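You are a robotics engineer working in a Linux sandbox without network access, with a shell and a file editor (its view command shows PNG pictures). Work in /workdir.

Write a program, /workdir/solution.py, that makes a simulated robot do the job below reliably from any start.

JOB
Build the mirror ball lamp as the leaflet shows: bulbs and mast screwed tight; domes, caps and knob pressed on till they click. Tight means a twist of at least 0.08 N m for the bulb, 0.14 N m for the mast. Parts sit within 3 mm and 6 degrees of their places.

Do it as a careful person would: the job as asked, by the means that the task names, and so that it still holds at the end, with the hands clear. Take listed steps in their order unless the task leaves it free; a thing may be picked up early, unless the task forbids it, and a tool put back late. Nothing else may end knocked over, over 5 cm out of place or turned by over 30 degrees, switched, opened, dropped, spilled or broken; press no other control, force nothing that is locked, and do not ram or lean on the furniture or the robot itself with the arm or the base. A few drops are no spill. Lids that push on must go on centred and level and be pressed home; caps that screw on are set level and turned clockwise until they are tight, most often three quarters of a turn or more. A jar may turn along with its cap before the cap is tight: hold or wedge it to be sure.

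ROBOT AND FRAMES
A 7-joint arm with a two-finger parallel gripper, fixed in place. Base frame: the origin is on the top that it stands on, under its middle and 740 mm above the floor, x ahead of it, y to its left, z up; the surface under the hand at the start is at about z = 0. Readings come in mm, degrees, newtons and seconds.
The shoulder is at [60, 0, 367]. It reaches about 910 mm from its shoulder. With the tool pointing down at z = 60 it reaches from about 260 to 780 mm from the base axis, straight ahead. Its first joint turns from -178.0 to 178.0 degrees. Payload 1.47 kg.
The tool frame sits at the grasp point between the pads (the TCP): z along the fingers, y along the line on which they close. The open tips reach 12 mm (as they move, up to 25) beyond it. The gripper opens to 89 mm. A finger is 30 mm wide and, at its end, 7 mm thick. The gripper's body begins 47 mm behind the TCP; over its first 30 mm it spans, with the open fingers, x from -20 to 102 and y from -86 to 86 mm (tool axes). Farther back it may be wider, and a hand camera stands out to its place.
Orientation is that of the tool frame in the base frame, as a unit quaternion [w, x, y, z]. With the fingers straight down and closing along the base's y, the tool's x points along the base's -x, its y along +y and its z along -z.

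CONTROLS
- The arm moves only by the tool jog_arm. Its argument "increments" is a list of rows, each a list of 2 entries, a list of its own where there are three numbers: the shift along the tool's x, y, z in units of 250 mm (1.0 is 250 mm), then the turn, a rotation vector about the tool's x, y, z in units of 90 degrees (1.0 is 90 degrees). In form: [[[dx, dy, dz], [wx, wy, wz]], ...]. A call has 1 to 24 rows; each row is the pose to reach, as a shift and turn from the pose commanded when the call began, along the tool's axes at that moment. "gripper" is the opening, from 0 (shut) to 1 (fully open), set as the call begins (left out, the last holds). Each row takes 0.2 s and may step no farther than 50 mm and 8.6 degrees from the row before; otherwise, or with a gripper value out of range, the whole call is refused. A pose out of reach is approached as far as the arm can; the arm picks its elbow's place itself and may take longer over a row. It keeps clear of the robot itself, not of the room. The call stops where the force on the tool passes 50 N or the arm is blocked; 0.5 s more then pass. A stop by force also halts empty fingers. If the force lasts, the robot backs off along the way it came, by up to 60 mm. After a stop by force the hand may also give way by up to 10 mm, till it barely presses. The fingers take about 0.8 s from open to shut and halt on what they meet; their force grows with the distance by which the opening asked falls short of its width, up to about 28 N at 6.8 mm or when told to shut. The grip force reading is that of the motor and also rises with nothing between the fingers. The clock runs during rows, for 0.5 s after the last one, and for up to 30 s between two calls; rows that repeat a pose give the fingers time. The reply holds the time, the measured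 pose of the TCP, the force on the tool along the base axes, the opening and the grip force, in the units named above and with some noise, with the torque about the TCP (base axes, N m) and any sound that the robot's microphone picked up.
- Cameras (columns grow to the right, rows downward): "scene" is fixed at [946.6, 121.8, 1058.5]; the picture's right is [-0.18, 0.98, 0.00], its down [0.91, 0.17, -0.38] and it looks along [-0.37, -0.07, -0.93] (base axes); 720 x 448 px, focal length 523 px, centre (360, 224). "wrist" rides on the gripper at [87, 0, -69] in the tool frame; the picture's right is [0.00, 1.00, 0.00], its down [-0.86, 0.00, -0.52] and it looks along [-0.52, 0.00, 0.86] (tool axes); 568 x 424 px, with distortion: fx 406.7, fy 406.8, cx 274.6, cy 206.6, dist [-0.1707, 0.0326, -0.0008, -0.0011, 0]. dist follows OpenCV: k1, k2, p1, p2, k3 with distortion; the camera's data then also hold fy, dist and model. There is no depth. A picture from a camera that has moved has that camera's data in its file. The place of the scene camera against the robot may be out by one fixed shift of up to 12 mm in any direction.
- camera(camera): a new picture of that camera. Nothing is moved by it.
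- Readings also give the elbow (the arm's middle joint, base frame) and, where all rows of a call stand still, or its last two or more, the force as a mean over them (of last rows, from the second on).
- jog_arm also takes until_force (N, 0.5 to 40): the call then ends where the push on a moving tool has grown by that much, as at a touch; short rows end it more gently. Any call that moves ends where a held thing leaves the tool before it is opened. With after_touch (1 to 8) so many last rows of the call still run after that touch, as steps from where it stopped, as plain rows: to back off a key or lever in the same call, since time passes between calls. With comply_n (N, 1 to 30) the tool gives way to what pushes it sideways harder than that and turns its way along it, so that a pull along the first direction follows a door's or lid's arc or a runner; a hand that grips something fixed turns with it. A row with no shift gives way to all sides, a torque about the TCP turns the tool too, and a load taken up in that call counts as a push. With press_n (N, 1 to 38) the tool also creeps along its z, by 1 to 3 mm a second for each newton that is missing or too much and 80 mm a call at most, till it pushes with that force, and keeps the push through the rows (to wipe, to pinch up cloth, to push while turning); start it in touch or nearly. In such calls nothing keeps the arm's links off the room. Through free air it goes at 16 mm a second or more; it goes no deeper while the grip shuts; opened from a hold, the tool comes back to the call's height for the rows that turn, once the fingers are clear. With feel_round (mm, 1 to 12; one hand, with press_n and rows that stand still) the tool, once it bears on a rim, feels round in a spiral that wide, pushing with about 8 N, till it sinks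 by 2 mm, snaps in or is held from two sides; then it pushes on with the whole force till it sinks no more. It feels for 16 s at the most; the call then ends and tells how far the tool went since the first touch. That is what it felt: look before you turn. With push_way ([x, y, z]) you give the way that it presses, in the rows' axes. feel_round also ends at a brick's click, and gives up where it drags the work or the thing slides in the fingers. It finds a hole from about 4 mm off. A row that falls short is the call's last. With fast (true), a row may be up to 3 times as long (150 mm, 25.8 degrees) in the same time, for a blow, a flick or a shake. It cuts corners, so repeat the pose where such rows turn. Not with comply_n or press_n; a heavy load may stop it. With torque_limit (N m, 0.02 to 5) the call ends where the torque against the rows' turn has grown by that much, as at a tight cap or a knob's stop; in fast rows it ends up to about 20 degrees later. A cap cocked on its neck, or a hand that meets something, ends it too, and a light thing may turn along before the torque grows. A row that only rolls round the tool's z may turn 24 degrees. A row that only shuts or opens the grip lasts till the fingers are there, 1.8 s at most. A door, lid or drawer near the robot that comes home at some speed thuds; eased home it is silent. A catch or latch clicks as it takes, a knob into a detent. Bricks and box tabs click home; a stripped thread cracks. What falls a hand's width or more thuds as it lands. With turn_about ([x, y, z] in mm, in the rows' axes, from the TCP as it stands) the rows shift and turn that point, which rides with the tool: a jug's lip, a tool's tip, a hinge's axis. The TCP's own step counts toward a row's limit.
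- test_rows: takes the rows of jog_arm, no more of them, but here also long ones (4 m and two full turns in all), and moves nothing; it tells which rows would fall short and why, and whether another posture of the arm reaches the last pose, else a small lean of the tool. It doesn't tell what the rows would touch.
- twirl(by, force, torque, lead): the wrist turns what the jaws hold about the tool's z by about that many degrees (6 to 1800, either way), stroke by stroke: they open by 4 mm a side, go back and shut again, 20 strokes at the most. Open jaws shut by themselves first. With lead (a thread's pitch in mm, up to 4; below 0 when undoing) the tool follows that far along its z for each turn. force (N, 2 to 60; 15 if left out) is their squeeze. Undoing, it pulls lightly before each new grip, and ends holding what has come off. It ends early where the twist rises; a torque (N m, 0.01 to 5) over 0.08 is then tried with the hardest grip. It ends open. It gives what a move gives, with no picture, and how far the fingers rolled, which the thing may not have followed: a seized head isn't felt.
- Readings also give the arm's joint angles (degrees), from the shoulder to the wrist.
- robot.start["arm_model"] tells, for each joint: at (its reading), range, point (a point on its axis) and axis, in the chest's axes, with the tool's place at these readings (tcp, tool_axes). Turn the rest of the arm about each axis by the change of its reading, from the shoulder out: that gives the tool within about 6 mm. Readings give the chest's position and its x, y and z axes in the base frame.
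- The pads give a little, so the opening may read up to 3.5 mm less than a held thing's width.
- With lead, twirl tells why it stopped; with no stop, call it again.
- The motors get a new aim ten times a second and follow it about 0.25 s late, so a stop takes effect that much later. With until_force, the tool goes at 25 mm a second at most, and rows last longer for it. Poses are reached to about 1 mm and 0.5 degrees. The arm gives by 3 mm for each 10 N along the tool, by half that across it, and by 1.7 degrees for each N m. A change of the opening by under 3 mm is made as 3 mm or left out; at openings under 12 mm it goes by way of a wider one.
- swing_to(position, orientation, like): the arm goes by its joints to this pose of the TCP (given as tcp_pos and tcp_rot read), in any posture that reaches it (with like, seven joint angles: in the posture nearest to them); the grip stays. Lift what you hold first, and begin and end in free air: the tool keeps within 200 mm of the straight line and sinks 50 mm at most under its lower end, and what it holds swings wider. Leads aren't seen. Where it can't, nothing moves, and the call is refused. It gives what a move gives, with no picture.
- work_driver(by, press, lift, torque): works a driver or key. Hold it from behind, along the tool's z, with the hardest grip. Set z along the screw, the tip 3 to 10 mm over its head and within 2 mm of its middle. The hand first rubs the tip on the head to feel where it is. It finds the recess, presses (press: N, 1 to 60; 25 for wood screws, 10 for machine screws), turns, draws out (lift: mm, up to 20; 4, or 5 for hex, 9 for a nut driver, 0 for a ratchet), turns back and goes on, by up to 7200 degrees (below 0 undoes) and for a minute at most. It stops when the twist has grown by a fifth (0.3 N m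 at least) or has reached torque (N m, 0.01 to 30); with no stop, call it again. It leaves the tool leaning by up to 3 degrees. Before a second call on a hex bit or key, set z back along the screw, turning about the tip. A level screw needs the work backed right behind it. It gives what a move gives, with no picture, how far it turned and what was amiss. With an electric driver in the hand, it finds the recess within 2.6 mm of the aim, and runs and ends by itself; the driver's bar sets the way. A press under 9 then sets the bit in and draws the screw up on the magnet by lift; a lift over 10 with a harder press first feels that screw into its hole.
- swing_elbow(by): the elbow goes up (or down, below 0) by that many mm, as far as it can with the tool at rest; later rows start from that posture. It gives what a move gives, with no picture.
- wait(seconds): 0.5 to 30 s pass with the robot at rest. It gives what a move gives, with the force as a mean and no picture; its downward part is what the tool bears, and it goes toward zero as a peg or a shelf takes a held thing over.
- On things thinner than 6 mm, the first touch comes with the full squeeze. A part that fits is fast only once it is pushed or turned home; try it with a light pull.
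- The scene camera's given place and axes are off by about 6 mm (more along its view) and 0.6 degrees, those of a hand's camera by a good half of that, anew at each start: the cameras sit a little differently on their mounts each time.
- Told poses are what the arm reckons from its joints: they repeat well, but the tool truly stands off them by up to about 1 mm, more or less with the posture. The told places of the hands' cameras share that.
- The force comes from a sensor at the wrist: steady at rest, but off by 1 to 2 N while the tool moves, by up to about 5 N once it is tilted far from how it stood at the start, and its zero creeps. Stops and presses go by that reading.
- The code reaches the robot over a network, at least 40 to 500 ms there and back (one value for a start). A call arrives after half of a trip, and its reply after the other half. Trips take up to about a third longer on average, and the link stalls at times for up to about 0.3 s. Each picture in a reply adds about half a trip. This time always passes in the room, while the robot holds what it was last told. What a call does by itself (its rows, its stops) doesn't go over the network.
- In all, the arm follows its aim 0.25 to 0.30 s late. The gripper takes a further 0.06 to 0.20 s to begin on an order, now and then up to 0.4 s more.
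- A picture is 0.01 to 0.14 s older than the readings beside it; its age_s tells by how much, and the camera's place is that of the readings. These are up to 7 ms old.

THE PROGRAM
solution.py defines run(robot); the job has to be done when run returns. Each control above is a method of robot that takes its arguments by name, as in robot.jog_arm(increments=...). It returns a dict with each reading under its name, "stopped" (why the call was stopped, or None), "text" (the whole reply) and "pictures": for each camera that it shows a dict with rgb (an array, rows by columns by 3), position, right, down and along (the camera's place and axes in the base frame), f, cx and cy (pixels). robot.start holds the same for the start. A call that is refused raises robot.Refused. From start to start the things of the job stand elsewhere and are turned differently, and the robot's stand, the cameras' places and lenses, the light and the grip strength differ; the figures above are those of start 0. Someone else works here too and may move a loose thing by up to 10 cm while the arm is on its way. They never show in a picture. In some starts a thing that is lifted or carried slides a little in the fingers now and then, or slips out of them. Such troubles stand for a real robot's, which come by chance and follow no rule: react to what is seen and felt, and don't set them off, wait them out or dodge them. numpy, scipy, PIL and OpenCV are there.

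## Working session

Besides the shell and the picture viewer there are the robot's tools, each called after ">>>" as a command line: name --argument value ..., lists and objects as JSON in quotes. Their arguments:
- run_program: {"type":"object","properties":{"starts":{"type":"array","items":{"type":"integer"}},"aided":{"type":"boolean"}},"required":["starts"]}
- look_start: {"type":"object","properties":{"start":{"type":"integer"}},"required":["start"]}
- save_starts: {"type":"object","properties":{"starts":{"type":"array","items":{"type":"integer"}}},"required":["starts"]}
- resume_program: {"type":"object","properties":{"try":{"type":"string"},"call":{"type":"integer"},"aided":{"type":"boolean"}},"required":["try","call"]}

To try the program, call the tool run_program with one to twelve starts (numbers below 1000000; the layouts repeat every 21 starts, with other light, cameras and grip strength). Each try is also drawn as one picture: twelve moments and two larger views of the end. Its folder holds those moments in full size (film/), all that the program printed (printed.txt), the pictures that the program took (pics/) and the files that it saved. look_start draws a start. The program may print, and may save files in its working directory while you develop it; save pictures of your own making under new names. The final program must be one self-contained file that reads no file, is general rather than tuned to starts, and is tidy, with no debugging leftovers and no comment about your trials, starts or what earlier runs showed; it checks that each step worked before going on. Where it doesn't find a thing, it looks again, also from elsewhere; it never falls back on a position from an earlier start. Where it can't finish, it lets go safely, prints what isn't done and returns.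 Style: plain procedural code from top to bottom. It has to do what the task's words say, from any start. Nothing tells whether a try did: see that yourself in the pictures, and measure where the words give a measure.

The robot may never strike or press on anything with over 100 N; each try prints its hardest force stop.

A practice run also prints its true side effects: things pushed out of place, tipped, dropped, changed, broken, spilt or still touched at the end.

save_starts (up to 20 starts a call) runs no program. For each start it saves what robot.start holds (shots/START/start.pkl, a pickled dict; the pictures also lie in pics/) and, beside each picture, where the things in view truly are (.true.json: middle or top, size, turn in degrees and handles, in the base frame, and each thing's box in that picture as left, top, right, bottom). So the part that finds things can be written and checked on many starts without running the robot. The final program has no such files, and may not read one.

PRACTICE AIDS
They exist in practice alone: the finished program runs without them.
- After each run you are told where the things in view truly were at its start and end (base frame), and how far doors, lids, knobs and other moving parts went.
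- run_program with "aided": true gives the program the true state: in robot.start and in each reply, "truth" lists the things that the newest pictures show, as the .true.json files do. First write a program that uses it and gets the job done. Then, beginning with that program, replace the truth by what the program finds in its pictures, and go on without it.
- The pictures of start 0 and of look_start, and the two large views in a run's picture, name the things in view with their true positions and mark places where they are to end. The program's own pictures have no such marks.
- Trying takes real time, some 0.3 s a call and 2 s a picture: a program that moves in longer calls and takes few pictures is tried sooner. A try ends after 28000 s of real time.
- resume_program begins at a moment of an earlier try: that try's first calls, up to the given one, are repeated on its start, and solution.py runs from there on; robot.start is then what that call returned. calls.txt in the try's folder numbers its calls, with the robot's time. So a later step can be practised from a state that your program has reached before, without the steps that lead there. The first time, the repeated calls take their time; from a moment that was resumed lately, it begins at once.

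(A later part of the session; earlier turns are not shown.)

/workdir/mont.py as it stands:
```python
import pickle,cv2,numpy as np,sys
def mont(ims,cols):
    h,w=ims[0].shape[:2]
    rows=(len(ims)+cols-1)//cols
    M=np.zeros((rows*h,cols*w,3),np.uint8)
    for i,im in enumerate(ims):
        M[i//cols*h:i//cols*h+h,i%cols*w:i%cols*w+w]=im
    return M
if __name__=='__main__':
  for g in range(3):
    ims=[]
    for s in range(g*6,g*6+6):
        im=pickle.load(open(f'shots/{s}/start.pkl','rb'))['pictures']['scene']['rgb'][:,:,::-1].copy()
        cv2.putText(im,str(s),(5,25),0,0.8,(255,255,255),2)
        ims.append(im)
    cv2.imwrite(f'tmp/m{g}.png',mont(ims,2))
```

```bash
cd /workdir && cat src/c_arm.py src/c_room.py src/h_planning.py
```

```text
# ---------------------------------------------------------------- the arm's kinematics and shape

# Capsules round the links: link, two ends and radius, in the chest's axes with all joints at zero.
LINK_CAPSULES = [(3, (60, 0, 60), (60, 0, 240), 62), (4, (112, -75, 293), (50, -40, 400), 55),
                 (4, (35, 0, 400), (35, 0, 470), 50), (5, (35, 0, 470), (35, -70, 560), 38),
                 (5, (35, -70, 560), (35, -72, 635), 38), (6, (35, -50, 635), (35, 18, 635), 44),
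                 (6, (-41, 0, 625), (-41, 0, 715), 42), (6, (35, 12, 635), (-41, 8, 630), 44)]


def learn_arm(model, chest):
    """Joint axes and the tool's pose with all joints at zero, from the robot's own description."""
    points, axes = np.array(model["point"], float), unit(model["axis"])
    tool = pose(model["tcp"], Rotation.from_matrix(np.array(model["tool_axes"]).T).as_matrix())
    for i in range(6, -1, -1):
        back = turn(axes[i], -model["at"][i])
        undo = pose(points[i] - back @ points[i], back)
        points[i + 1:], axes[i + 1:], tool = apply(undo, points[i + 1:]), axes[i + 1:] @ back.T, undo @ tool
    balls = [(link, *(np.add(a, t * np.subtract(b, a)) + chest), radius) for link, a, b, radius in LINK_CAPSULES
             for t in np.linspace(0, 1, int(np.linalg.norm(np.subtract(b, a)) / 45) + 2)]
    state.update(joint_points=points + chest, joint_axes=axes, tool_at_zero=shifted(tool, chest),
                 joint_range=np.array(model["range"], float), link_balls=np.array(balls))


def link_frames(joints):
    """For rows of joint angles: how each of the seven links has moved from where it is at zero."""
    q = np.radians(joints)
    frames = np.zeros((len(q), 7, 4, 4))
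    so_far = np.eye(4)
    for i in range(7):
        cross = np.cross(np.eye(3), state["joint_axes"][i])
        axes = np.eye(3) + np.sin(q[:, i, None, None]) * cross + (1 - np.cos(q[:, i, None, None])) * (cross @ cross)
        step = np.tile(np.eye(4), (len(q), 1, 1))
        step[:, :3, :3], step[:, :3, 3] = axes, state["joint_points"][i] - axes @ state["joint_points"][i]
        frames[:, i] = so_far = so_far @ step
    return frames


def tool_poses(joints):
    return link_frames(joints)[:, 6] @ state["tool_at_zero"]


def solve_joints(targets, seeds, rounds=30, settle=0.25):
    """Damped least squares from the seeds. Spare freedom keeps the elbow up and the joints off their limits."""
    q = np.array(seeds, float)
    low, high = state["joint_range"].T + np.array([[5], [-5]])
    for i in range(rounds + 1):
        frames = link_frames(q)
        tools = frames[:, 6] @ state["tool_at_zero"]
        error = np.hstack([(targets[:, :3, 3] - tools[:, :3, 3]) / 300,
                           Rotation.from_matrix(targets[:, :3, :3] @ tools[:, :3, :3].transpose(0, 2, 1)).as_rotvec()])
        if i == rounds:
            break
        axes = np.einsum("njab,jb->nja", frames[:, :, :3, :3], state["joint_axes"])
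        points = np.einsum("njab,jb->nja", frames[:, :, :3, :3], state["joint_points"]) + frames[:, :, :3, 3]
        jacobian = np.concatenate([np.cross(axes, tools[:, None, :3, 3] - points) / 300, axes], axis=2)
        wish = np.radians(np.clip(q, low + 20, high - 20) - q - q * [0, 0, 0.5, 0, 0.25, 0, 0])
        wish *= settle * (i < rounds - 6)
        rest = error - np.einsum("nja,nj->na", jacobian, wish)
        square = jacobian.transpose(0, 2, 1) @ jacobian + (0.01 if i < rounds - 8 else 0.0005) * np.eye(6)
        step = np.degrees(wish + (jacobian @ np.linalg.solve(square, rest[..., None]))[..., 0])
        q += step * np.minimum(1, 25 / (np.abs(step).max(axis=1, keepdims=True) + 1e-9))
        q[:, :6] = np.clip(q[:, :6], low[:6], high[:6])
    if settle:
        q[:, 6] = (q[:, 6] + 180) % 360 - 180
    reached = (np.abs(error).max(axis=1) < 0.002) & (q[:, 6] >= low[6]) & (q[:, 6] <= high[6])
    return q, reached


def postures(targets):
    """For each tool pose the joint angles with the elbow up, and whether they reach it."""
    wrists = targets[:, :3, 3] - 247 * targets[:, :3, 2] - state["joint_points"][0]
    bearing, reach = np.arctan2(wrists[:, 1], wrists[:, 0]), np.hypot(wrists[:, 0], wrists[:, 1])
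    seeds = np.zeros((len(targets), 7))
    seeds[:, 0], seeds[:, 1] = np.degrees(bearing), np.interp(reach, [150, 650], [-5, 60])
    seeds[:, 3] = np.interp(reach, [150, 650], [160, 60])
    outward = targets[:, 0, 2] * np.cos(bearing) + targets[:, 1, 2] * np.sin(bearing)
    seeds[:, 5] = np.degrees(np.arctan2(outward, targets[:, 2, 2])) % 360 - seeds[:, 1] - seeds[:, 3]
    local = tool_poses(seeds)[:, :3, :3].transpose(0, 2, 1) @ targets[:, :3, :3]
    seeds[:, 6] = np.degrees(np.arctan2(local[:, 1, 0] - local[:, 0, 1], local[:, 0, 0] + local[:, 1, 1]))
    return solve_joints(targets, seeds)


def posture_cost(joints):
    """Small for postures far from the joints' limits, from a stretched or twisted arm, and from those that failed."""
    low, high = state["joint_range"].T
    near_limit = np.clip(30 - np.minimum(joints - low, high - joints), 0, None) / 25
    failed = sum(4 * np.exp(-(np.abs(joints - other).max(axis=1) / 20) ** 2) for other in state["shunned"])
    return ((near_limit ** 2).sum(axis=1) + (np.clip(np.abs(joints[:, 3] - 100) - 50, 0, None) / 15) ** 2
            + (joints[:, 2] / 70) ** 2 + (joints[:, 4] / 110) ** 2 + failed)


def tip_depth(width):
    """How far the finger tips reach beyond the TCP at this opening."""
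    return np.sqrt(55 ** 2 - (width / 2 - 9) ** 2) - 29.9


def hand_balls(width):
    """Balls (x, y, z, radius) that fill the gripper at this opening, in the tool frame."""
    tip, half = tip_depth(width), width / 2
    finger = [(x, half + 3.7, tip - 3.7, 3.9) for x in (-11.5, -6, 0, 6, 11.5)]
    finger += [(x, half + 4.2, tip - 11, 4.6) for x in (-11, -4, 4, 11)]
    finger += [(x, half + 6.5, tip - depth, 7) for x in (-9, 0, 9) for depth in (21, 32)]
    finger += [(x, half + 9, tip - 47, 11) for x in (-5, 5)]
    finger += [(0, half + 22, tip - 60, 11), (0, half + 31, tip - 78, 12), (0, half / 2 + 38, -82, 12)]
    body = [(0, y, -68, 23) for y in (9, 30)] + [(x, y, -95, 25) for x in (-5, 5) for y in (10, 28)]
    body += [(0, 13, -127, 37), (0, 44, -166, 13)] + [(-44, 7, z, 14) for z in (-92, -112)]
    one_side = np.array(finger + body, float)
    camera = [(92, 0, -79, 20), (68, 0, -100, 11), (50, 0, -113, 11)]
    return np.vstack([one_side, one_side * [1, -1, 1, 1], camera])


def place_balls(frames, balls):
    """Balls given in a frame, for many poses of that frame."""
    centres = np.einsum("nab,kb->nka", frames[:, :3, :3], balls[:, :3]) + frames[:, None, :3, 3]
    return np.concatenate([centres, np.broadcast_to(balls[:, 3:], (len(frames), len(balls), 1))], axis=2)


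def arm_balls(joints):
    frames, balls = link_frames(joints), state["link_balls"]
    return np.concatenate([place_balls(frames[:, link - 1], balls[balls[:, 0] == link, 1:]) for link in (3, 4, 5, 6)], 1)


# ---------------------------------------------------------------- the room: how far things are from the robot

FAR = 80.0  # Distances beyond this are not told apart.
LAMP_POSTS = [(spot, radius, top) for spot in SOCKETS.values() for radius, top in ((11, SOCKET_TOP), (22, 48))]
LAMP_POSTS += [(HOLDER, 8, 55), (SHAFT, 3, 55), (STUD, 3, 60), (STUD, 16, 48)]


def outside(beyond):
    """The distance to a solid, from how far a point lies beyond each of its faces."""
    return np.linalg.norm(np.maximum(beyond, 0), axis=-1) + np.minimum(beyond.max(axis=-1), 0)


def to_box(points, middle, half):
    return outside(np.abs(points - middle) - half)


def to_post(points, spot, radius, top):
    return outside(np.column_stack([np.linalg.norm(points[:, :2] - spot, axis=1) - radius, points[:, 2] - top]))


def distance_to(kind, points):
    """From points in a thing's own frame to its surface; below 0 inside."""
    if kind == "lamp":
        return np.min([to_box(points, (0, 0, 0), (*PLATE_HALF, PLATE_TOP))] + [to_post(points, *post) for post in LAMP_POSTS], 0)
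    if kind == "rack":
        return to_box(points, (RACK_MIDDLE, 0, 0), (*RACK_HALF, RACK_TOP))
    if kind == "leaflet":
        face = points @ unit([0, -LEAFLET_TOP, LEAFLET_BACK])
        return np.maximum(to_box(points, (0, 100, 0), (LEAFLET_HALF_WIDTH, 100, LEAFLET_TOP)), face) - 3
    corners = np.array([(0, 0)] + PARTS[kind]["outline"] + [(0, length_of(kind))], float)
    spots, sides = np.column_stack([np.hypot(points[:, 0], points[:, 1]), points[:, 2]]), np.diff(corners, axis=0)
    offsets = spots[:, None] - corners[:-1]
    along = np.clip((offsets * sides).sum(axis=2) / (sides ** 2).sum(axis=1), 0, 1)
    distance = np.linalg.norm(offsets - along[..., None] * sides, axis=2).min(axis=1)
    return np.where(spots[:, 0] < radius_of(kind, spots[:, 1]), -distance, distance)


def bounds_of(kind):
    """A ball round the thing, in its own frame."""
    if kind in PARTS:
        return np.array([0, 0, length_of(kind) / 2]), np.hypot(length_of(kind) / 2, radius_of(kind))
    return {"lamp": ([0, 0, 20], 150), "rack": ([RACK_MIDDLE, 0, 0], 146), "leaflet": ([0, 100, 130], 270)}[kind]


def part_balls(kind):
    """Balls along a part's axis that fill it, in its own frame."""
    heights = np.linspace(0.5, length_of(kind) - 0.5, int(length_of(kind) / 9) + 2)
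    radii = radius_of(kind, heights)
    if kind == "ball":
        return np.array([(0, 0, 38, 39), (0, 0, 82, 12)], float)
    inset = np.minimum(0.6 * radii, length_of(kind) / 2)
    return np.column_stack([0 * heights, 0 * heights, np.clip(heights, inset, length_of(kind) - inset), radii])


def obstacles(skip=()):
    return [thing for thing in state["things"] if thing["pose"] is not None and thing is not state["held"]
            and not any(thing is other for other in skip)]


def clearance(balls, things, table=True):
    """For each row of balls the least gap to these things and the table."""
    centres, radii = balls[..., :3].reshape(-1, 3), balls[..., 3].ravel()
    gaps = np.minimum(centres[:, 2] - radii, FAR) if table else np.full(len(radii), FAR)
    for thing in things:
        middle, size = bounds_of(thing["kind"])
        near = np.linalg.norm(centres - apply(thing["pose"], middle), axis=1) - size - radii < gaps
        local = apply(inverse(thing["pose"]), centres[near])
        gaps[near] = np.minimum(gaps[near], distance_to(thing["kind"], local) - radii[near])
    return gaps.reshape(balls.shape[:-1]).min(axis=-1)


def stand_clearance(balls):
    """The same for the robot's own stand and column."""
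    centres = balls[..., :3].reshape(-1, 3)
    distance = np.min([to_box(centres, (*STAND_MIDDLE, 80), (*STAND_HALF, 21)), to_post(centres, (0, 0), 102, 70),
                       to_post(centres, (0, 0), 85, 450), to_post(centres, (-130, 170), 30, 2000)], axis=0)
    return (distance.reshape(balls.shape[:-1]) - balls[..., 3]).min(axis=-1)


def loaded_hand():
    """Balls that fill the hand and what it holds, in the tool frame."""
    balls = hand_balls(state["width"])
    if state["held"]:
        balls = np.vstack([balls, place_balls(state["in_hand"][None], part_balls(state["held"]["kind"]))[0]])
    return balls


def posture_clearance(joints):
    """How free the whole robot stands at these joint angles. Until the leaflet is found, it may be anywhere."""
    hand = place_balls(tool_poses(joints), loaded_hand())
    balls = np.concatenate([hand, arm_balls(joints)], axis=1)
    gaps = np.minimum(clearance(balls, obstacles()), stand_clearance(hand))
    if state["leaflet"]["pose"] is None:
        gaps = np.minimum(gaps, (balls[..., 2] - balls[..., 3]).min(axis=1) - LEAFLET_TOP)
    return gaps


# ---------------------------------------------------------------- choosing grasps and ways to set down

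BACK = 80.0  # How far the empty hand stands off a part when it looks at it.
LIFT = 60.0  # How far a part is lifted straight off the table.
PAD_HALF_WIDTH, PAD_LENGTH = 15.0, 36.0

# A plan to take a part holds its cost, the thing, the tool's pose in the part's frame before the fingers shut (grasp)
# and after (grip), the width between the fingers then, their opening before, and the joint angles behind the part.
NO_PLAN = dict(cost=np.inf)


def spun(frames, step=15):
    """These poses, each turned about its own z in steps."""
    turns = np.array([pose([0, 0, 0], turn(UP, angle)) for angle in range(0, 360, step)])
    return (np.reshape(frames, (-1, 1, 4, 4)) @ turns).reshape(-1, 4, 4)


def grips_of(kind, grip):
    """Ways to hold a part between these heights: tool poses in the part's frame, their slants and their costs.

    The slant is the angle between the fingers and the part's axis; below 0 the camera is on the side of its foot.
    """
    (low, high), width = grip, grip_width(kind, grip)
    slants, sides, depths = (grid.ravel() for grid in np.meshgrid(
        np.arange(-180, 180, 10), (-10, -7, 0, 7, 10), (1.2, 2.5, 4, 7, 11, 16, 22)))
    axes = Rotation.from_euler("Y", slants[:, None] + 180, degrees=True).as_matrix()
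    middles = np.column_stack([sides, 0 * sides, tip_depth(width) - depths])
    grips = np.tile(np.eye(4), (len(axes), 1, 1))
    grips[:, :3, :3], grips[:, :3, 3] = axes, UP * (low + high) / 2 - np.einsum("nab,nb->na", axes, middles)
    line = middles[:, None] + axes[:, None, 2] * np.linspace(-0.5, 0.5, 21)[:, None] * (high - low)
    behind = tip_depth(width) - line[..., 2]
    touching = ((np.abs(line[..., 0]) < PAD_HALF_WIDTH - 2) & (behind > 1) & (behind < PAD_LENGTH)).mean(axis=1)
    costs = 4 * (1 - touching) ** 2 + (sides / 8) ** 2 + 3 / depths + depths / 60
    hand = hand_balls(width + 6)
    hand[:, 3] += 7 * (hand[:, 2] < -60)
    usable = clearance(place_balls(grips, hand), [dict(kind=kind, pose=np.eye(4))], table=False) > 2
    usable &= (touching > 0.45) & ((sides == 0) | (np.abs(np.sin(np.radians(slants))) > 0.3))
    return grips[usable], slants[usable], costs[usable]


def rate(tools, shut, opening, things, lift):
    """Rates tool poses at which the fingers shut or open. The hand must be free there, straight above and behind.

    Gives the joint angles at the pose, so much above it and behind it, and the costs.
    """
    joints, costs = np.zeros((len(tools), 3, 7)), np.full(len(tools), np.inf)
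    narrow, wide = hand_balls(shut), hand_balls(opening)
    balls = place_balls(tools, np.vstack([narrow, wide]))
    live = np.flatnonzero((balls[..., 2] - balls[..., 3]).min(axis=1) > 1.5)
    gaps = np.minimum(clearance(balls[live], things, table=False), stand_clearance(balls[live]) - 8)
    live, gaps = live[gaps > 0.8], gaps[gaps > 0.8]
    if not len(live):
        return joints, costs
    tools = tools[live]
    at, free = postures(tools)
    joints[live, 0], strain = at, posture_cost(at)
    for i, (way, hand) in enumerate([(UP * lift, narrow), (-BACK * tools[:, :3, 2], wide)]):
        joints[live, i + 1], reached = solve_joints(shifted(tools, way), at, rounds=12, settle=0)
        free &= reached
        strain = np.maximum(strain, posture_cost(joints[live, i + 1]))
        for share in (0.2, 0.5, 1):
            passing = place_balls(shifted(tools, way * share)[free], hand)
            gaps[free] = np.minimum(gaps[free], np.minimum(clearance(passing, things), stand_clearance(passing) - 8))
    body = place_balls(tools[free], wide[wide[:, 3] > 10])
    roomy = np.minimum(clearance(body, things), clearance(arm_balls(at[free]), things) - 12)
    total = strain[free] + 6 / (np.abs(gaps[free]) + 1) + 12 / (np.abs(roomy) + 2)
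    costs[live[free]] = np.where((roomy > 2) & (gaps[free] > 0.8), total, np.inf)
    return joints, costs


def tilt_cost(tools):
    """Small where the fingers point down, close along the table, and the camera looks down."""
    tilt = angle_between(tools[:, :3, 2], -UP)
    sight = angle_between(tools[:, :3, :3] @ state["camera_mount"][:3, 2], -UP)
    costs = (tilt / 45) ** 2 + (np.maximum(sight - 50, 0) / 25) ** 2 + (tools[:, 2, 1] / 0.2) ** 2
    return np.where((tilt < 95) & (np.abs(tools[:, 2, 1]) < 0.6), costs, np.inf)


def rate_places(thing, grip, width, places, lift):
    """Rates these poses of a part that is held in this grip."""
    joints, costs = rate(places @ grip, width, width + 11, obstacles([thing]), lift)
    return joints, costs + tilt_cost(places @ grip)


def rate_grasps(thing, grips, width):
    """For each grip the best way to take the part so, as a plan."""
    grasps = (spun(np.eye(4)) @ grips[:, None]).reshape(-1, 4, 4)
    tools = thing["pose"] @ grasps
    tilts = tilt_cost(tools)
    usable = np.flatnonzero(tilts < tilts.min() + 10)
    plans = [NO_PLAN] * len(grips)
    for spare, extra in ((18, 0), (7, 1.5)):
        opening = min(max(width + spare, 16), FULL_OPENING)
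        joints, costs = rate(tools[usable], width, opening, obstacles([thing]), LIFT)
        costs += tilts[usable] + extra + np.abs(joints[:, 2] - state["joints"]).max(axis=1) / 400
        for i, cost, behind in zip(usable, costs, joints[:, 2]):
            if cost < plans[i // 24]["cost"]:
                plans[i // 24] = dict(cost=cost, thing=thing, grasp=grasps[i], grip=grips[i // 24], width=width,
                                      opening=opening, behind=behind)
    return plans


def plan_grasp(thing, places, lift, grip=None):
    """The best way to take a part that also serves to bring it to one of the places."""
    kind, width = thing["kind"], grip_width(thing["kind"], grip)
    grips, slants, costs = grips_of(kind, grip or PARTS[kind]["grip"])
    fingers = np.vstack([hand_balls(width), hand_balls(width + 11)])
    fingers = fingers[fingers[:, 2] > -15]
    least_place = np.full(len(grips), np.inf)
    for place in places[::5]:
        free = clearance(place_balls(place @ grips, fingers), obstacles([thing])) > 1.5
        least_place[free] = np.minimum(least_place, tilt_cost(place @ grips))[free]
    least_take = np.min([tilt_cost(frame @ grips) for frame in spun(thing["pose"])], axis=0)
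    bounds = costs + least_place + least_take
    order = np.argsort(bounds)[:np.isfinite(bounds).sum()]
    best, tried = NO_PLAN, []
    for batch in np.array_split(order, len(order) // 20 + 1):
        if not len(batch) or bounds[batch[0]] + 1.5 > best["cost"]:
            break
        for i, plan in zip(batch, rate_grasps(thing, grips[batch], width)):
            if costs[i] + plan["cost"] + least_place[i] + 0.7 < best["cost"] and tried.count(slants[i]) < 3:
                tried.append(slants[i])
                cost = costs[i] + plan["cost"] + rate_places(thing, grips[i], width, places, lift)[1].min()
                if cost < best["cost"]:
                    best = dict(plan, cost=cost, places=places)
    return best


def end_grips(kind):
    """Ways to hold a short part by its two ends, and their costs."""
    length = length_of(kind)
    sides, depths, yaws = (grid.ravel() for grid in np.meshgrid((-8, -4, 0, 4, 8), (3, 5, 8), (0, 180)))
    across = pose([0, 0, length / 2], [[0, 0, -1], [-1, 0, 0], [0, 1, 0]])
    grips = [across @ pose([side, 0, depth - tip_depth(length)], turn(UP, yaw))
             for side, depth, yaw in zip(sides, depths, yaws)]
    return np.array(grips), 2 + (sides / 8) ** 2 + 3 / depths


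def plan_pinch(thing):
    """A grasp that only gets a part out of a tight spot.

    It may be askew or graze the part: the fingers then straighten the part and push it into their middle.
    """
    kind, others = thing["kind"], obstacles([thing])
    families = [(*grips_of(kind, PARTS[kind]["grip"])[::2], grip_width(kind), (0, -10, 10, -20, 20, -30, 30))]
    if length_of(kind) < 70:
        families.insert(0, (*end_grips(kind), length_of(kind), (0, -8, 8)))
    level = axes_from(UP, thing["pose"][:3, 2] + [1e-3, 0, 0])
    pivot = inverse(thing["pose"]) @ pose(grip_point(kind, thing["pose"]), level)
    best = NO_PLAN
    for grips, grip_costs, width, yaws in families:
        for yaw, aside in itertools.product(yaws, (0, -2.5, 2.5, -5, 5)):
            skew = pivot @ pose([0, aside, 0], turn(UP, yaw)) @ inverse(pivot)
            body = place_balls((thing["pose"] @ skew)[None], part_balls(kind))
            if (yaw or aside) and clearance(body, others, table=False)[0] < 0:
                continue
            grasps = (spun(skew, 10) @ grips[:, None]).reshape(-1, 4, 4)
            tools = thing["pose"] @ grasps
            costs = np.repeat(grip_costs, 36) + tilt_cost(tools) + abs(yaw) / 10 + abs(aside) / 5
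            for spare in (14, 9, 5):
                opening = min(max(width + spare, 16), FULL_OPENING)
                tips = hand_balls(opening)
                tips = tips[(tips[:, 3] < 4) | (tips[:, 3] == 7)]
                usable = np.flatnonzero(costs < min(best["cost"] - 2 - 12 / spare, costs.min() + 7))
                usable = usable[clearance(place_balls(tools[usable], tips), others) > 0.8]
                graze = np.maximum(1 - clearance(place_balls(tools[usable], tips), [thing]), 0)
                totals = costs[usable] + 12 / spare + np.where(graze < 3.5, 2 * graze, np.inf)
                order = np.argsort(totals)[:np.isfinite(totals).sum()]
                order = np.r_[order[:80], order[80::len(order) // 80 + 1]]
                joints, strains = rate(tools[usable[order]], width, opening, others, LIFT)
                for i, cost, behind in zip(usable[order], totals[order] + strains, joints[:, 2]):
                    if cost < best["cost"]:
                        best = dict(cost=cost, thing=thing, grasp=grasps[i], grip=grips[i // 36], width=width,
                                    opening=opening, behind=behind)
                        DBG['pinch'] = (yaw, aside, spare, width, float(graze[usable == i][0]))  # DBG
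    return best


def places_on_lamp(kind, spot):
    """The poses at which the hand may let a part go on the lamp, and how far above them it has to arrive."""
    meets, low, _ = PARTS[kind]["way"]
    return spun(state["lamp"]["pose"] @ pose([*spot, low])), meets - low + 30


def free_spots(thing):
    """A few spots on the table that have much room round them and are easy to reach."""
    cells = state["table"][over_table(state["table"], -90)]
    probes = np.vstack([[0, 0, 15], circle((0, 0, 15), 55, 8)[0], circle((0, 0, 150), 110, 8)[0]])
    balls = np.pad(cells[:, None] + probes, ((0, 0), (0, 0), (0, 1)))
    room = np.minimum(clearance(balls, obstacles([thing]), table=False), stand_clearance(balls))
    scores = (np.minimum(room, 60) - ((np.hypot(cells[:, 0], cells[:, 1]) - 470) / 30) ** 2
              - np.linalg.norm(cells - state["lamp"]["pose"][:3, 3], axis=1) / 60)
    spots = []
    for _ in range(2):
        spots.append(cells[scores.argmax()])
        scores[np.linalg.norm(cells - spots[-1], axis=1) < 100] = -np.inf
    return spots


def places_on_table(thing, rise):
    """Poses at which a part may be set down on the table with its axis at this rise."""
    if rise == 90:
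        return spun([resting_pose(thing["kind"], spot, rise, 0) for spot in free_spots(thing)])
    return spun([resting_pose(thing["kind"], spot, rise, yaw)
                 for spot in free_spots(thing) for yaw in range(0, 360, 30)], 180)
```

```bash
cd /workdir; ls runs; ls runs/022* ; cat ov.py vw.py
```

```text
002_start1
004_start0
005_start0
006_start13
007_start0
007_start10
007_start3
007_start4
008_start0
008_start1
008_start10
008_start2
008_start3
008_start4
008_start5
008_start6
008_start7
008_start8
008_start9
009_start11
009_start12
009_start13
009_start14
009_start15
009_start16
009_start17
009_start18
009_start19
009_start20
010_start0
011_start0
012_start0
013_start0
014_start0
015_start0
016_start0
017_start0
018_start0
019_start0
020_start0
021_start21
021_start34
022_start21
022_start34
022_start38
runs/022_start21:
calls.txt
ckpt_105.pkl
ckpt_134.pkl
ckpt_154.pkl
ckpt_173.pkl
ckpt_190.pkl
ckpt_210.pkl
ckpt_237.pkl
ckpt_268.pkl
ckpt_302.pkl
ckpt_339.pkl
ckpt_34.pkl
ckpt_359.pkl
ckpt_385.pkl
ckpt_407.pkl
ckpt_418.pkl
ckpt_54.pkl
dbg.txt
film
film.png
pics
printed.txt
solution.py
views.pkl

runs/022_start34:
calls.txt
ckpt_107.pkl
ckpt_125.pkl
ckpt_156.pkl
ckpt_181.pkl
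ckpt_212.pkl
ckpt_235.pkl
ckpt_238.pkl
ckpt_241.pkl
ckpt_245.pkl
ckpt_25.pkl
ckpt_268.pkl
ckpt_279.pkl
ckpt_319.pkl
ckpt_347.pkl
ckpt_47.pkl
ckpt_78.pkl
dbg.txt
film
film.png
pics
printed.txt
solution.py
views.pkl

runs/022_start38:
calls.txt
ckpt_128.pkl
ckpt_147.pkl
ckpt_169.pkl
ckpt_193.pkl
ckpt_212.pkl
ckpt_244.pkl
ckpt_281.pkl
ckpt_336.pkl
ckpt_384.pkl
ckpt_40.pkl
ckpt_430.pkl
ckpt_59.pkl
ckpt_607.pkl
ckpt_619.pkl
ckpt_672.pkl
ckpt_693.pkl
ckpt_768.pkl
ckpt_820.pkl
ckpt_855.pkl
ckpt_87.pkl
ckpt_882.pkl
ckpt_900.pkl
ckpt_936.pkl
ckpt_96.pkl
dbg.txt
film
film.png
pics
printed.txt
solution.py
views.pkl
"""ov.py run n1 n2 ... : crops with the model (green: belief at that time, red: after refit)"""
import sys; from vw import *
from off import draw
E={e['n']:e for e in entries(sys.argv[1])}; ims=[]
for n in map(int,sys.argv[2:]):
    e=E[n]; v=view_of(e); kind=e['tag'].split(' ',1)[1]; st=S.state; S.DBG['truth']=e['truth']
    if st['held']:
        a=v['tool']@st['in_hand']
        try: S.refit_held(v)
        except S.Trouble: pass
        b=v['tool']@st['in_hand']
    else:
        th=min([t for t in st['things'] if t['kind']==kind and t['pose'] is not None],key=lambda t:np.linalg.norm(t['pose'][:3,3]-S.apply(v['tool'],[0,0,100]))); a=th['pose']; S.refit(v,th); b=th['pose']
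    c=S.project(v,S.middle_of(kind,a)); h=int(max(S.length_of(kind),2*S.radius_of(kind))*.75/S.pixel_size(v,S.middle_of(kind,a))); sc=3
    im=draw(v,[(kind,a)],sc); im=draw(v,[(kind,b)],sc,im,(0,0,255))
    im=cv2.resize(cv2.getRectSubPix(im,(2*h*sc,2*h*sc),tuple((c*sc).tolist())),(520,520),interpolation=cv2.INTER_AREA if 2*h*sc>520 else cv2.INTER_NEAREST)
    cv2.putText(im,f"{n} {e['tag']}",(5,20),0,.6,(0,255,255),2); ims.append(im)
cv2.imwrite('tmp/o.png',mont(ims,min(3,len(ims))))
"""view saved views: vw.py run [tag-substring ...] -> tmp/o.png"""
import sys,pickle,numpy as np,cv2,glob
import sol as S
from mont import mont
def entries(run):
    p=glob.glob(f'/workdir/runs/{run}*/views.pkl')[0]; out=[]
    with open(p,'rb') as f:
        while True:
            try: out.append(pickle.load(f))
            except EOFError: return out
def view_of(e):
    S.state.update(e['state']); pic=dict(e['pic'],rgb=cv2.imdecode(e['png'],1))
    return S.make_view(pic,'wrist',S.place_balls(S.state['tool'][None],S.loaded_hand())[0])
if __name__=='__main__':
    E=entries(sys.argv[1]); ims=[]
    for e in E:
        if any(t in e['tag'] or t==str(e['n']) for t in sys.argv[2:]):
            im=cv2.imdecode(e['png'],1)[:,:,::-1].copy(); cv2.putText(im,f"{e['n']} {e['tag']}",(5,20),0,.6,(0,255,255),2); ims.append(im)
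    cv2.imwrite('tmp/o.png',mont(ims,min(3,len(ims))))
    print(len(ims))
```

View /workdir/start0/pics/000_scene.png

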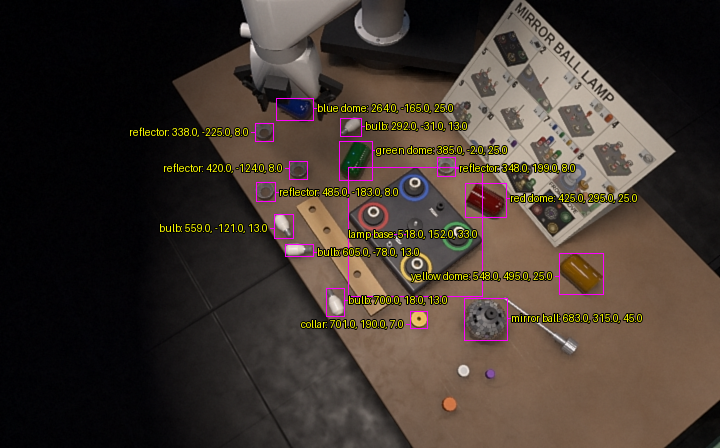

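```bash
cd /workdir && cut -c1-230 runs/022_start21/dbg.txt | sed -n '1,400p' | grep -v "^[0-9|]* *\. z.*touch'}$" | awk 'NR>55' | head -170
```

```text
134|226 ===== reflector c3.8/sl-0/tilt0/o18
138|233 refit reflector [-0.73,-0.04,0.17] turn 0.05 score 0.83 err [0.6,-0.6,1.3] tilt 0/0
141|238 grip reflector 38.5 expected 38.8 F [0.7,0.2,-0.2]
142|240 carry 1.4
145|243 lamp [0.52,-0.07,0.43] edges 0.96 share 0.4 rings 1.0 115
145|243 held reflector foot [-0.04,0.64,-0.35] turn 2.1 [0.79,0.73,0.24,0.74,0.73] err [0.3,-0.1,0.6] tilt 0/2
151|251 down [-69.7,54.7,47.8] [-0.4,0.6,0.8]
154|254 lamp [-0.28,0.05,-0.13] edges 0.94 share 0.51 rings 0.99 150
154|254 seated reflector [-0.2,0.16,-0.74] [0.68,0.98,1.0] err [-0.1,-0.7,1.5] tilt 0/0
154|254 checkpoint before 4 reflector
154|254 ===== reflector c3.8/sl-0/tilt0/o18
157|260 refit reflector [0.04,0.5,-0.04] turn 0.05 score 0.83 err [-0.3,-1.1,0.2] tilt 0/0
160|265 grip reflector 38.8 expected 38.8 F [0.8,0.1,0.0]
161|266 carry 1.4
164|270 lamp [0.6,-0.61,-0.2] edges 0.89 share 0.52 rings 0.89 135
164|270 held reflector foot [0.65,0.9,-0.83] turn 2.1 [0.81,0.79,0.76,0.78,0.75] err [-0.6,-0.8,0.1] tilt 0/2
170|279 down [71.2,55.1,48.4] [0.2,1.1,0.7]
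173|282 lamp [-0.24,0.27,-0.03] edges 0.9 share 0.52 rings 0.79 144
173|282 seated reflector [-0.17,-0.11,-0.05] [0.73,0.89,1.0] err [-0.5,-0.4,1.5] tilt 0/0
173|282 checkpoint before 5 reflector
173|282 ===== reflector c3.8/sl-0/tilt0/o18
176|288 refit reflector [1.2,-0.7,0.1] turn 0.09 score 0.83 err [-0.8,-0.2,0.5] tilt 0/0
180|295 grip reflector 38.5 expected 38.8 F [0.6,0.2,-0.5]
181|296 carry 1.4
184|302 lamp [-0.33,-0.08,-0.47] edges 0.87 share 0.49 rings 0.91 120
184|302 held reflector foot [0.2,1.0,-0.8] turn 1.6 [0.79,0.74,0.74,0.74,0.74] err [0.6,-0.4,0.8] tilt 1/2
187|308 down [70.7,-55.5,48.5] [-0.3,0.0,0.6]
190|312 lamp [0.35,-0.25,-0.01] edges 0.91 share 0.42 rings 0.93 116
190|312 seated reflector [0.07,0.1,-0.77] [0.67,0.79,1.0] err [-0.1,-0.2,1.4] tilt 0/0
190|312 checkpoint before 6 reflector
190|312 ===== reflector c3.7/sl-0/tilt0/o18
193|317 refit reflector [-0.74,-0.87,0.08] turn 0.08 score 0.88 err [-0.3,-0.1,0.4] tilt 0/0
197|322 grip reflector 38.8 expected 38.8 F [0.9,-0.2,-0.5]
198|324 carry 1.4
201|326 lamp [-0.53,0.29,-0.1] edges 0.94 share 0.31 rings 0.98 83
201|326 held reflector foot [0.58,0.82,-0.79] turn 1.6 [0.81,0.76,0.76,0.76,0.76] err [0.1,-0.2,0.6] tilt 0/2
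207|335 down [-69.5,-55.2,48.7] [1.2,0.2,0.6]
210|338 lamp [0.22,-0.15,-0.08] edges 0.99 share 0.26 rings 1.0 84
210|338 seated reflector [-0.34,0.24,0.71] [0.75,0.84,1.0] err [-0.9,-0.6,1.6] tilt 0/0
210|338 checkpoint before 7 bulb
210|338 ===== bulb c5.9/sl70/tilt24/o18
213|352 refit bulb [-3.1,-3.1,0.5] turn 4.5 score 0.86 err [3.4,4.0,-1.4] tilt 92/92
217|357 grip bulb 25.5 expected 25.2 F [0.0,-0.1,-0.5]
218|359 carry 3.8
221|364 lamp [0.14,-0.57,0.64] edges 0.96 share 0.14 rings 0.96 45
221|364 held bulb foot [-0.6,-1.3,0.6] turn 0.36 [0.68,0.52,0.52,0.54,0.57] err [-0.1,-0.4,-5.2] tilt 1/0
225|370 down [-69.9,55.3,61.3] [0.3,0.0,0.9]
226|371 down [-69.9,55.3,61.3] [0.5,-0.2,0.8]
227|388    . z 104.3 F [6.9,1.8,0.7] T [-0.11,0.32,-0.09] w 25.5 {'the tool went since the first touch': [-0.2,-2.1,-0.6]}
232|393 felt [-72.3,54.2,60.8] [1.0,0.0,0.7]
233|394 down [-72.4,54.2,60.8] [0.5,-0.1,0.9]
234|397 carry 3.6
236|398 lamp [-1.2,-0.5,0.0] edges 0.02 share 0.14 rings 0.19 44
237|400    . z 368.6 F [0.8,0.2,-1.4] T [-0.13,0.16,-0.04] w 0.0 {'stopped': 'the held thing left the tool','heard': 'thud,thud,thud,thud'}
237|400 TROUBLE the bulb slipped out of the fingers
237|400 checkpoint trouble
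237|400 ===== bulb c5.3/sl60/tilt30/o18
238|407    . z 368.0 F [0.9,0.0,-1.1] T [-0.08,0.16,-0.06] w 43.5 {'heard': 'thud'}
240|410 refit bulb [-0.4,-3.6,1.5] turn 2.0 score 0.87 err [-0.9,5.6,-1.2] tilt 92/92
244|416 grip bulb 25.2 expected 25.2 F [0.5,0.3,-0.8]
245|417 carry 3.2
247|418 swing refused [-28.4,37.7,9.9,85.3,21.0,75.8,49.5] [-11.9,40.7,11.5,103.8,28.3,86.4,-152.9] it found no way there; nothing moved
259|432 lamp [-0.08,-0.27,0.02] edges 0.04 share 0.18 rings 0.0 59
264|440 carry 2.7
267|446 lamp [-3.5,-6.9,2.2] edges 0.56 share 0.45 rings 0.97 145
267|446 held bulb foot [0.48,-0.71,0.37] turn 3.5 [0.75,0.7,0.72,0.71,0.7] err [0.0,1.3,-6.1] tilt 1/3
268|448    . z 144.6 F [2.7,2.6,-0.8] T [0.26,0.01,0.0] w 25.2 {'stopped': 'row 3: the force on the tool passed its limit at 52 N (the readings are from after the stop)','stops so far': '1,the hardest at 52 N'}
268|448 TROUBLE a move was stopped: stopped in row 3: the force on the tool passed its limit at 52 N (the readings are from after the stop); the commanded pose is now the measured one
268|448 checkpoint trouble
268|448 carry 1.5
269|449    . z 262.8 F [0.0,0.4,-1.5] T [0.14,0.06,0.03] w 25.2 {'stops so far': '1,the hardest at 52 N'}
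270|449 swing refused [-26.9,37.9,15.5,86.9,38.2,87.3,-142.9] [-53.0,30.6,-5.4,117.1,-11.8,58.3,-19.8] it found no way there; nothing moved
271|452    . z 219.6 F [0.4,0.0,-1.0] T [0.11,0.07,0.04] w 25.2 {'stops so far': '1,the hardest at 52 N'}
272|453    . z 180.6 F [0.4,-0.1,-1.3] T [0.12,0.09,0.04] w 25.2 {'stops so far': '1,the hardest at 52 N'}
273|454    . z 153.1 F [0.3,0.3,-1.0] T [0.05,0.08,0.04] w 25.2 {'stops so far': '1,the hardest at 52 N'}
274|456    . z 130.3 F [0.4,-0.1,-1.3] T [0.09,0.11,0.03] w 25.2 {'stops so far': '1,the hardest at 52 N'}
275|457    . z 113.3 F [0.3,-0.2,-1.3] T [0.08,0.11,0.01] w 25.2 {'stops so far': '1,the hardest at 52 N'}
276|458    . z 103.2 F [0.6,0.2,-1.1] T [0.02,0.13,0.04] w 25.2 {'stops so far': '1,the hardest at 52 N'}
277|460    . z 93.5 F [0.7,0.4,-1.5] T [0.01,0.18,0.04] w 25.2 {'stops so far': '1,the hardest at 52 N'}
278|460 held bulb foot [0.0,-0.5,-6.1] turn 9.3 [0.73,0.54,0.12,0.66,0.75] err [-5.4,3.2,-0.6] tilt 83/83
279|461    . z 55.0 F [0.5,0.1,-1.3] T [0.04,0.15,0.03] w 25.2 {'stops so far': '1,the hardest at 52 N'}
280|462    . z 55.3 F [0.4,0.2,-1.3] T [0.04,0.15,0.03] w 25.2 {'stops so far': '1,the hardest at 52 N'}
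281|466    . z 29.8 F [0.5,0.2,-0.2] T [0.08,0.2,0.03] w 25.2 {'stopped': 'row 16: touch','stops so far': '1,the hardest at 52 N'}
281|466 put bulb [0.03,0.37,-0.39] [0.1,0.0,1.1]
282|467    . z 29.7 F [0.7,-0.1,-1.2] T [0.07,0.2,0.04] w 36.0 {'stops so far': '1,the hardest at 52 N'}
283|469    . z 93.0 F [0.5,0.3,-1.3] T [0.03,0.19,0.05] w 36.0 {'stops so far': '1,the hardest at 52 N'}
283|469 ===== bulb c4.9/sl70/tilt22/o18
284|474    . z 92.7 F [0.7,0.4,-1.2] T [0.02,0.18,0.06] w 43.2 {'stops so far': '1,the hardest at 52 N'}
285|475    . z 103.5 F [0.0,-0.2,-1.1] T [0.06,0.06,-0.01] w 43.2 {'stops so far': '1,the hardest at 52 N'}
286|475 refit bulb [-1.6,-0.0,1.1] turn 2.0 score 0.85 err [-3.8,2.5,-1.4] tilt 92/91
287|477    . z 58.8 F [0.2,0.0,-0.9] T [0.03,0.08,0.01] w 43.2 {'stops so far': '1,the hardest at 52 N'}
288|477    . z 59.2 F [0.3,0.0,-1.0] T [0.02,0.1,0.02] w 43.2 {'stops so far': '1,the hardest at 52 N'}
289|480    . z 31.6 F [0.5,-0.1,-1.0] T [0.04,0.12,0.01] w 43.2 {'stops so far': '1,the hardest at 52 N'}
290|481    . z 31.7 F [0.4,-0.1,-0.7] T [0.03,0.12,0.01] w 25.5 {'stops so far': '1,the hardest at 52 N'}
290|481 grip bulb 25.5 expected 25.2 F [0.4,-0.1,-0.7]
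291|482    . z 91.7 F [0.4,0.2,-1.3] T [0.01,0.12,0.02] w 25.5 {'stops so far': '1,the hardest at 52 N'}
291|482 carry 3.6
292|482 swing refused [-52.8,25.4,-7.3,125.9,-10.3,46.8,-23.2] [-27.6,39.0,13.9,87.8,41.7,89.4,-144.1] it found no way there; nothing moved
293|484    . z 98.4 F [0.4,-0.1,-1.4] T [0.06,0.12,0.01] w 25.5 {'stops so far': '1,the hardest at 52 N'}
294|485    . z 107.2 F [0.2,-0.3,-1.4] T [0.1,0.07,-0.01] w 25.5 {'stops so far': '1,the hardest at 52 N'}
295|486    . z 121.6 F [0.0,0.2,-1.1] T [0.03,0.04,0.01] w 25.5 {'stops so far': '1,the hardest at 52 N'}
296|487    . z 143.3 F [0.3,0.0,-1.2] T [0.08,0.06,0.03] w 25.5 {'stops so far': '1,the hardest at 52 N'}
297|489    . z 173.6 F [-0.1,0.1,-1.2] T [0.1,0.02,0.0] w 25.5 {'stops so far': '1,the hardest at 52 N'}
298|490    . z 210.5 F [-0.2,0.1,-1.4] T [0.12,0.01,-0.02] w 25.5 {'stops so far': '1,the hardest at 52 N'}
299|492    . z 259.1 F [0.4,0.1,-1.4] T [0.16,0.08,0.07] w 25.5 {'stops so far': '1,the hardest at 52 N'}
300|493    . z 152.4 F [10.2,2.1,14.4] T [0.45,-0.29,-0.16] w 25.5 {'stops so far': '1,the hardest at 52 N'}
301|493 lamp [-3.2,-4.0,-3.0] edges 0.95 share 0.39 rings 0.99 121
301|493 held bulb foot [-0.4,1.2,0.7] turn 0.65 [0.64,0.57,0.55,0.61,0.59] err [0.0,0.1,-5.0] tilt 2/2
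302|495    . z 134.6 F [0.0,0.3,1.1] T [0.18,0.1,0.01] w 25.5 {'stopped': 'row 3: the force on the tool passed its limit at 55 N (the readings are from after the stop)','stops so far': '2,the hardest at 55 N'}
302|495 TROUBLE a move was stopped: stopped in row 3: the force on the tool passed its limit at 55 N (the readings are from after the stop); the commanded pose is now the measured one
302|495 checkpoint trouble
302|495 carry 1.2
303|496    . z 247.0 F [0.2,0.3,-0.9] T [0.09,0.04,0.04] w 25.5 {'stops so far': '2,the hardest at 55 N'}
304|496 swing refused [-31.3,42.2,18.2,86.4,39.8,88.8,-144.4] [-54.4,25.7,-5.5,124.7,-11.0,48.7,-21.6] it found no way there; nothing moved
305|498    . z 201.5 F [0.3,0.3,-1.3] T [0.11,0.07,0.04] w 25.5 {'stops so far': '2,the hardest at 55 N'}
306|500    . z 164.8 F [0.0,0.2,-0.8] T [0.06,0.01,0.01] w 25.5 {'stops so far': '2,the hardest at 55 N'}
307|501    . z 135.9 F [-0.1,0.1,-0.6] T [0.03,0.01,-0.01] w 25.5 {'stops so far': '2,the hardest at 55 N'}
308|502    . z 117.8 F [0.0,0.2,-1.2] T [0.03,0.05,0.02] w 25.5 {'stops so far': '2,the hardest at 55 N'}
309|503    . z 104.8 F [0.3,0.2,-1.2] T [0.04,0.09,0.03] w 25.5 {'stops so far': '2,the hardest at 55 N'}
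310|504    . z 97.5 F [0.2,0.3,-1.1] T [-0.02,0.07,0.02] w 25.5 {'stops so far': '2,the hardest at 55 N'}
311|506    . z 94.3 F [0.2,0.5,-1.6] T [-0.02,0.12,0.03] w 25.5 {'stops so far': '2,the hardest at 55 N'}
312|506 held bulb foot [0.2,-0.2,1.1] turn 2.3 [0.73,0.69,0.26,0.68,0.68] err [-3.3,2.2,0.4] tilt 94/94
313|507    . z 57.3 F [0.6,0.1,-1.0] T [0.01,0.13,0.03] w 25.5 {'stops so far': '2,the hardest at 55 N'}
314|508    . z 57.4 F [0.5,0.3,-1.2] T [-0.01,0.12,0.03] w 25.5 {'stops so far': '2,the hardest at 55 N'}
315|512    . z 32.4 F [0.6,0.5,-0.5] T [-0.07,0.12,0.05] w 25.5 {'stopped': 'row 15: touch','stops so far': '2,the hardest at 55 N'}
315|512 put bulb [0.3,-1.0,-0.1] [0.1,0.2,0.7]
316|513    . z 32.3 F [0.5,0.7,-1.0] T [-0.07,0.12,0.05] w 36.5 {'stops so far': '2,the hardest at 55 N'}
317|515    . z 107.8 F [0.5,0.3,-1.6] T [0.0,0.15,0.02] w 36.5 {'stops so far': '2,the hardest at 55 N'}
317|515 ===== bulb c4.9/sl70/tilt22/o18
318|521    . z 107.5 F [0.9,0.4,-1.3] T [-0.02,0.19,0.04] w 43.5 {'stops so far': '2,the hardest at 55 N'}
319|522    . z 103.6 F [0.8,0.4,-1.8] T [0.0,0.2,0.04] w 43.5 {'stops so far': '2,the hardest at 55 N'}
320|522 refit bulb [-0.6,0.4,1.0] turn 1.6 score 0.86 err [-4.2,2.4,-1.3] tilt 92/91
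321|524    . z 58.7 F [0.6,0.3,-1.2] T [-0.01,0.16,0.04] w 43.5 {'stops so far': '2,the hardest at 55 N'}
322|525    . z 59.8 F [0.8,0.4,-1.1] T [-0.03,0.17,0.04] w 43.5 {'stops so far': '2,the hardest at 55 N'}
323|526    . z 58.9 F [0.6,0.2,-1.1] T [0.0,0.14,0.03] w 43.5 {'stops so far': '2,the hardest at 55 N'}
324|526    . z 58.5 F [0.5,0.0,-1.0] T [0.02,0.12,0.02] w 43.5 {'stops so far': '2,the hardest at 55 N'}
325|528    . z 31.4 F [0.6,0.1,-1.1] T [0.02,0.14,0.03] w 43.5 {'stops so far': '2,the hardest at 55 N'}
326|530    . z 31.4 F [0.6,0.2,-1.1] T [0.01,0.14,0.03] w 25.5 {'stops so far': '2,the hardest at 55 N'}
326|530 grip bulb 25.5 expected 25.2 F [0.6,0.2,-1.1]
327|531    . z 91.9 F [0.1,0.0,-1.5] T [0.03,0.11,0.0] w 25.5 {'stops so far': '2,the hardest at 55 N'}
327|531 carry 3.6
328|531 swing refused [-53.1,25.8,-7.1,125.0,-9.5,47.6,-23.0] [-28.8,37.3,14.0,91.6,42.7,87.4,-144.6] it found no way there; nothing moved
329|533    . z 97.8 F [0.3,-0.1,-1.4] T [0.05,0.09,0.01] w 25.5 {'stops so far': '2,the hardest at 55 N'}
330|534    . z 107.9 F [0.1,0.1,-1.5] T [0.05,0.07,0.02] w 25.5 {'stops so far': '2,the hardest at 55 N'}
331|535    . z 121.1 F [-0.1,-0.1,-1.2] T [0.08,0.03,0.0] w 25.5 {'stops so far': '2,the hardest at 55 N'}
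332|536    . z 143.8 F [0.3,-0.2,-1.3] T [0.11,0.08,0.04] w 25.5 {'stops so far': '2,the hardest at 55 N'}
333|538    . z 170.8 F [-0.2,-0.3,-1.5] T [0.15,0.0,-0.02] w 25.5 {'stops so far': '2,the hardest at 55 N'}
334|539    . z 207.3 F [0.1,-0.5,-1.0] T [0.14,0.02,0.0] w 25.5 {'stops so far': '2,the hardest at 55 N'}
335|540    . z 254.0 F [0.0,0.0,-1.4] T [0.16,0.03,0.01] w 25.5 {'stops so far': '2,the hardest at 55 N'}
336|542    . z 143.3 F [8.7,2.8,1.6] T [0.35,-0.28,-0.13] w 25.5 {'stops so far': '2,the hardest at 55 N'}
337|542 lamp [-6.2,-5.1,-0.2] edges 0.95 share 0.39 rings 0.99 124
337|542 held bulb foot [1.1,-2.7,0.7] turn 7.3 [0.6,0.55,0.46,0.62,0.63] err [-0.2,0.5,-4.3] tilt 2/7
338|544    . z 130.9 F [21.6,7.5,34.8] T [0.82,0.29,-0.35] w 25.5 {'stops so far': '2,the hardest at 55 N'}
339|544    . z 131.1 F [1.4,0.9,-0.4] T [0.18,0.02,-0.01] w 25.5 {'stopped': 'row 2: the force on the tool passed its limit at 66 N (the readings are from after the stop)','stops so far': '3,the hardest at 66 N'}
339|544 TROUBLE a move was stopped: stopped in row 2: the force on the tool passed its limit at 66 N (the readings are from after the stop); the commanded pose is now the measured one
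339|544 checkpoint trouble
339|544 carry 0.96
340|546    . z 238.1 F [0.2,0.1,-1.2] T [0.14,0.06,0.02] w 25.5 {'stops so far': '3,the hardest at 66 N'}
341|550    . z 94.5 F [0.7,0.3,-1.4] T [-0.04,0.16,0.01] w 25.5 {'stops so far': '3,the hardest at 66 N'}
342|550 held bulb foot [-0.0,-0.0,-3.9] turn 6.0 [0.7,0.76,0.21,0.59,0.76] err [-4.1,0.2,-0.5] tilt 86/86
343|551    . z 57.1 F [0.6,0.3,-1.0] T [-0.04,0.13,0.03] w 25.5 {'stops so far': '3,the hardest at 66 N'}
344|552    . z 56.9 F [0.8,0.1,-1.2] T [-0.02,0.16,0.01] w 25.5 {'stops so far': '3,the hardest at 66 N'}
345|556    . z 31.5 F [0.8,0.3,-0.4] T [-0.01,0.16,0.01] w 25.5 {'stopped': 'row 16: touch','stops so far': '3,the hardest at 66 N'}
345|556 put bulb [1.0,0.0,-0.7] [0.0,0.2,0.8]
346|557    . z 31.5 F [0.7,0.0,-0.8] T [0.0,0.15,0.01] w 36.5 {'stops so far': '3,the hardest at 66 N'}
347|559    . z 106.6 F [0.6,0.1,-1.4] T [-0.01,0.16,0.01] w 36.5 {'stops so far': '3,the hardest at 66 N'}
347|559 ===== bulb c4.8/sl70/tilt22/o18
348|565    . z 106.4 F [0.7,0.2,-1.4] T [-0.02,0.17,0.0] w 43.5 {'stops so far': '3,the hardest at 66 N'}
349|566    . z 103.4 F [0.7,0.1,-1.0] T [-0.01,0.16,0.0] w 43.5 {'stops so far': '3,the hardest at 66 N'}
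350|566 refit bulb [-0.1,-0.3,1.2] turn 1.9 score 0.89 err [-5.6,0.2,-1.5] tilt 92/90
```

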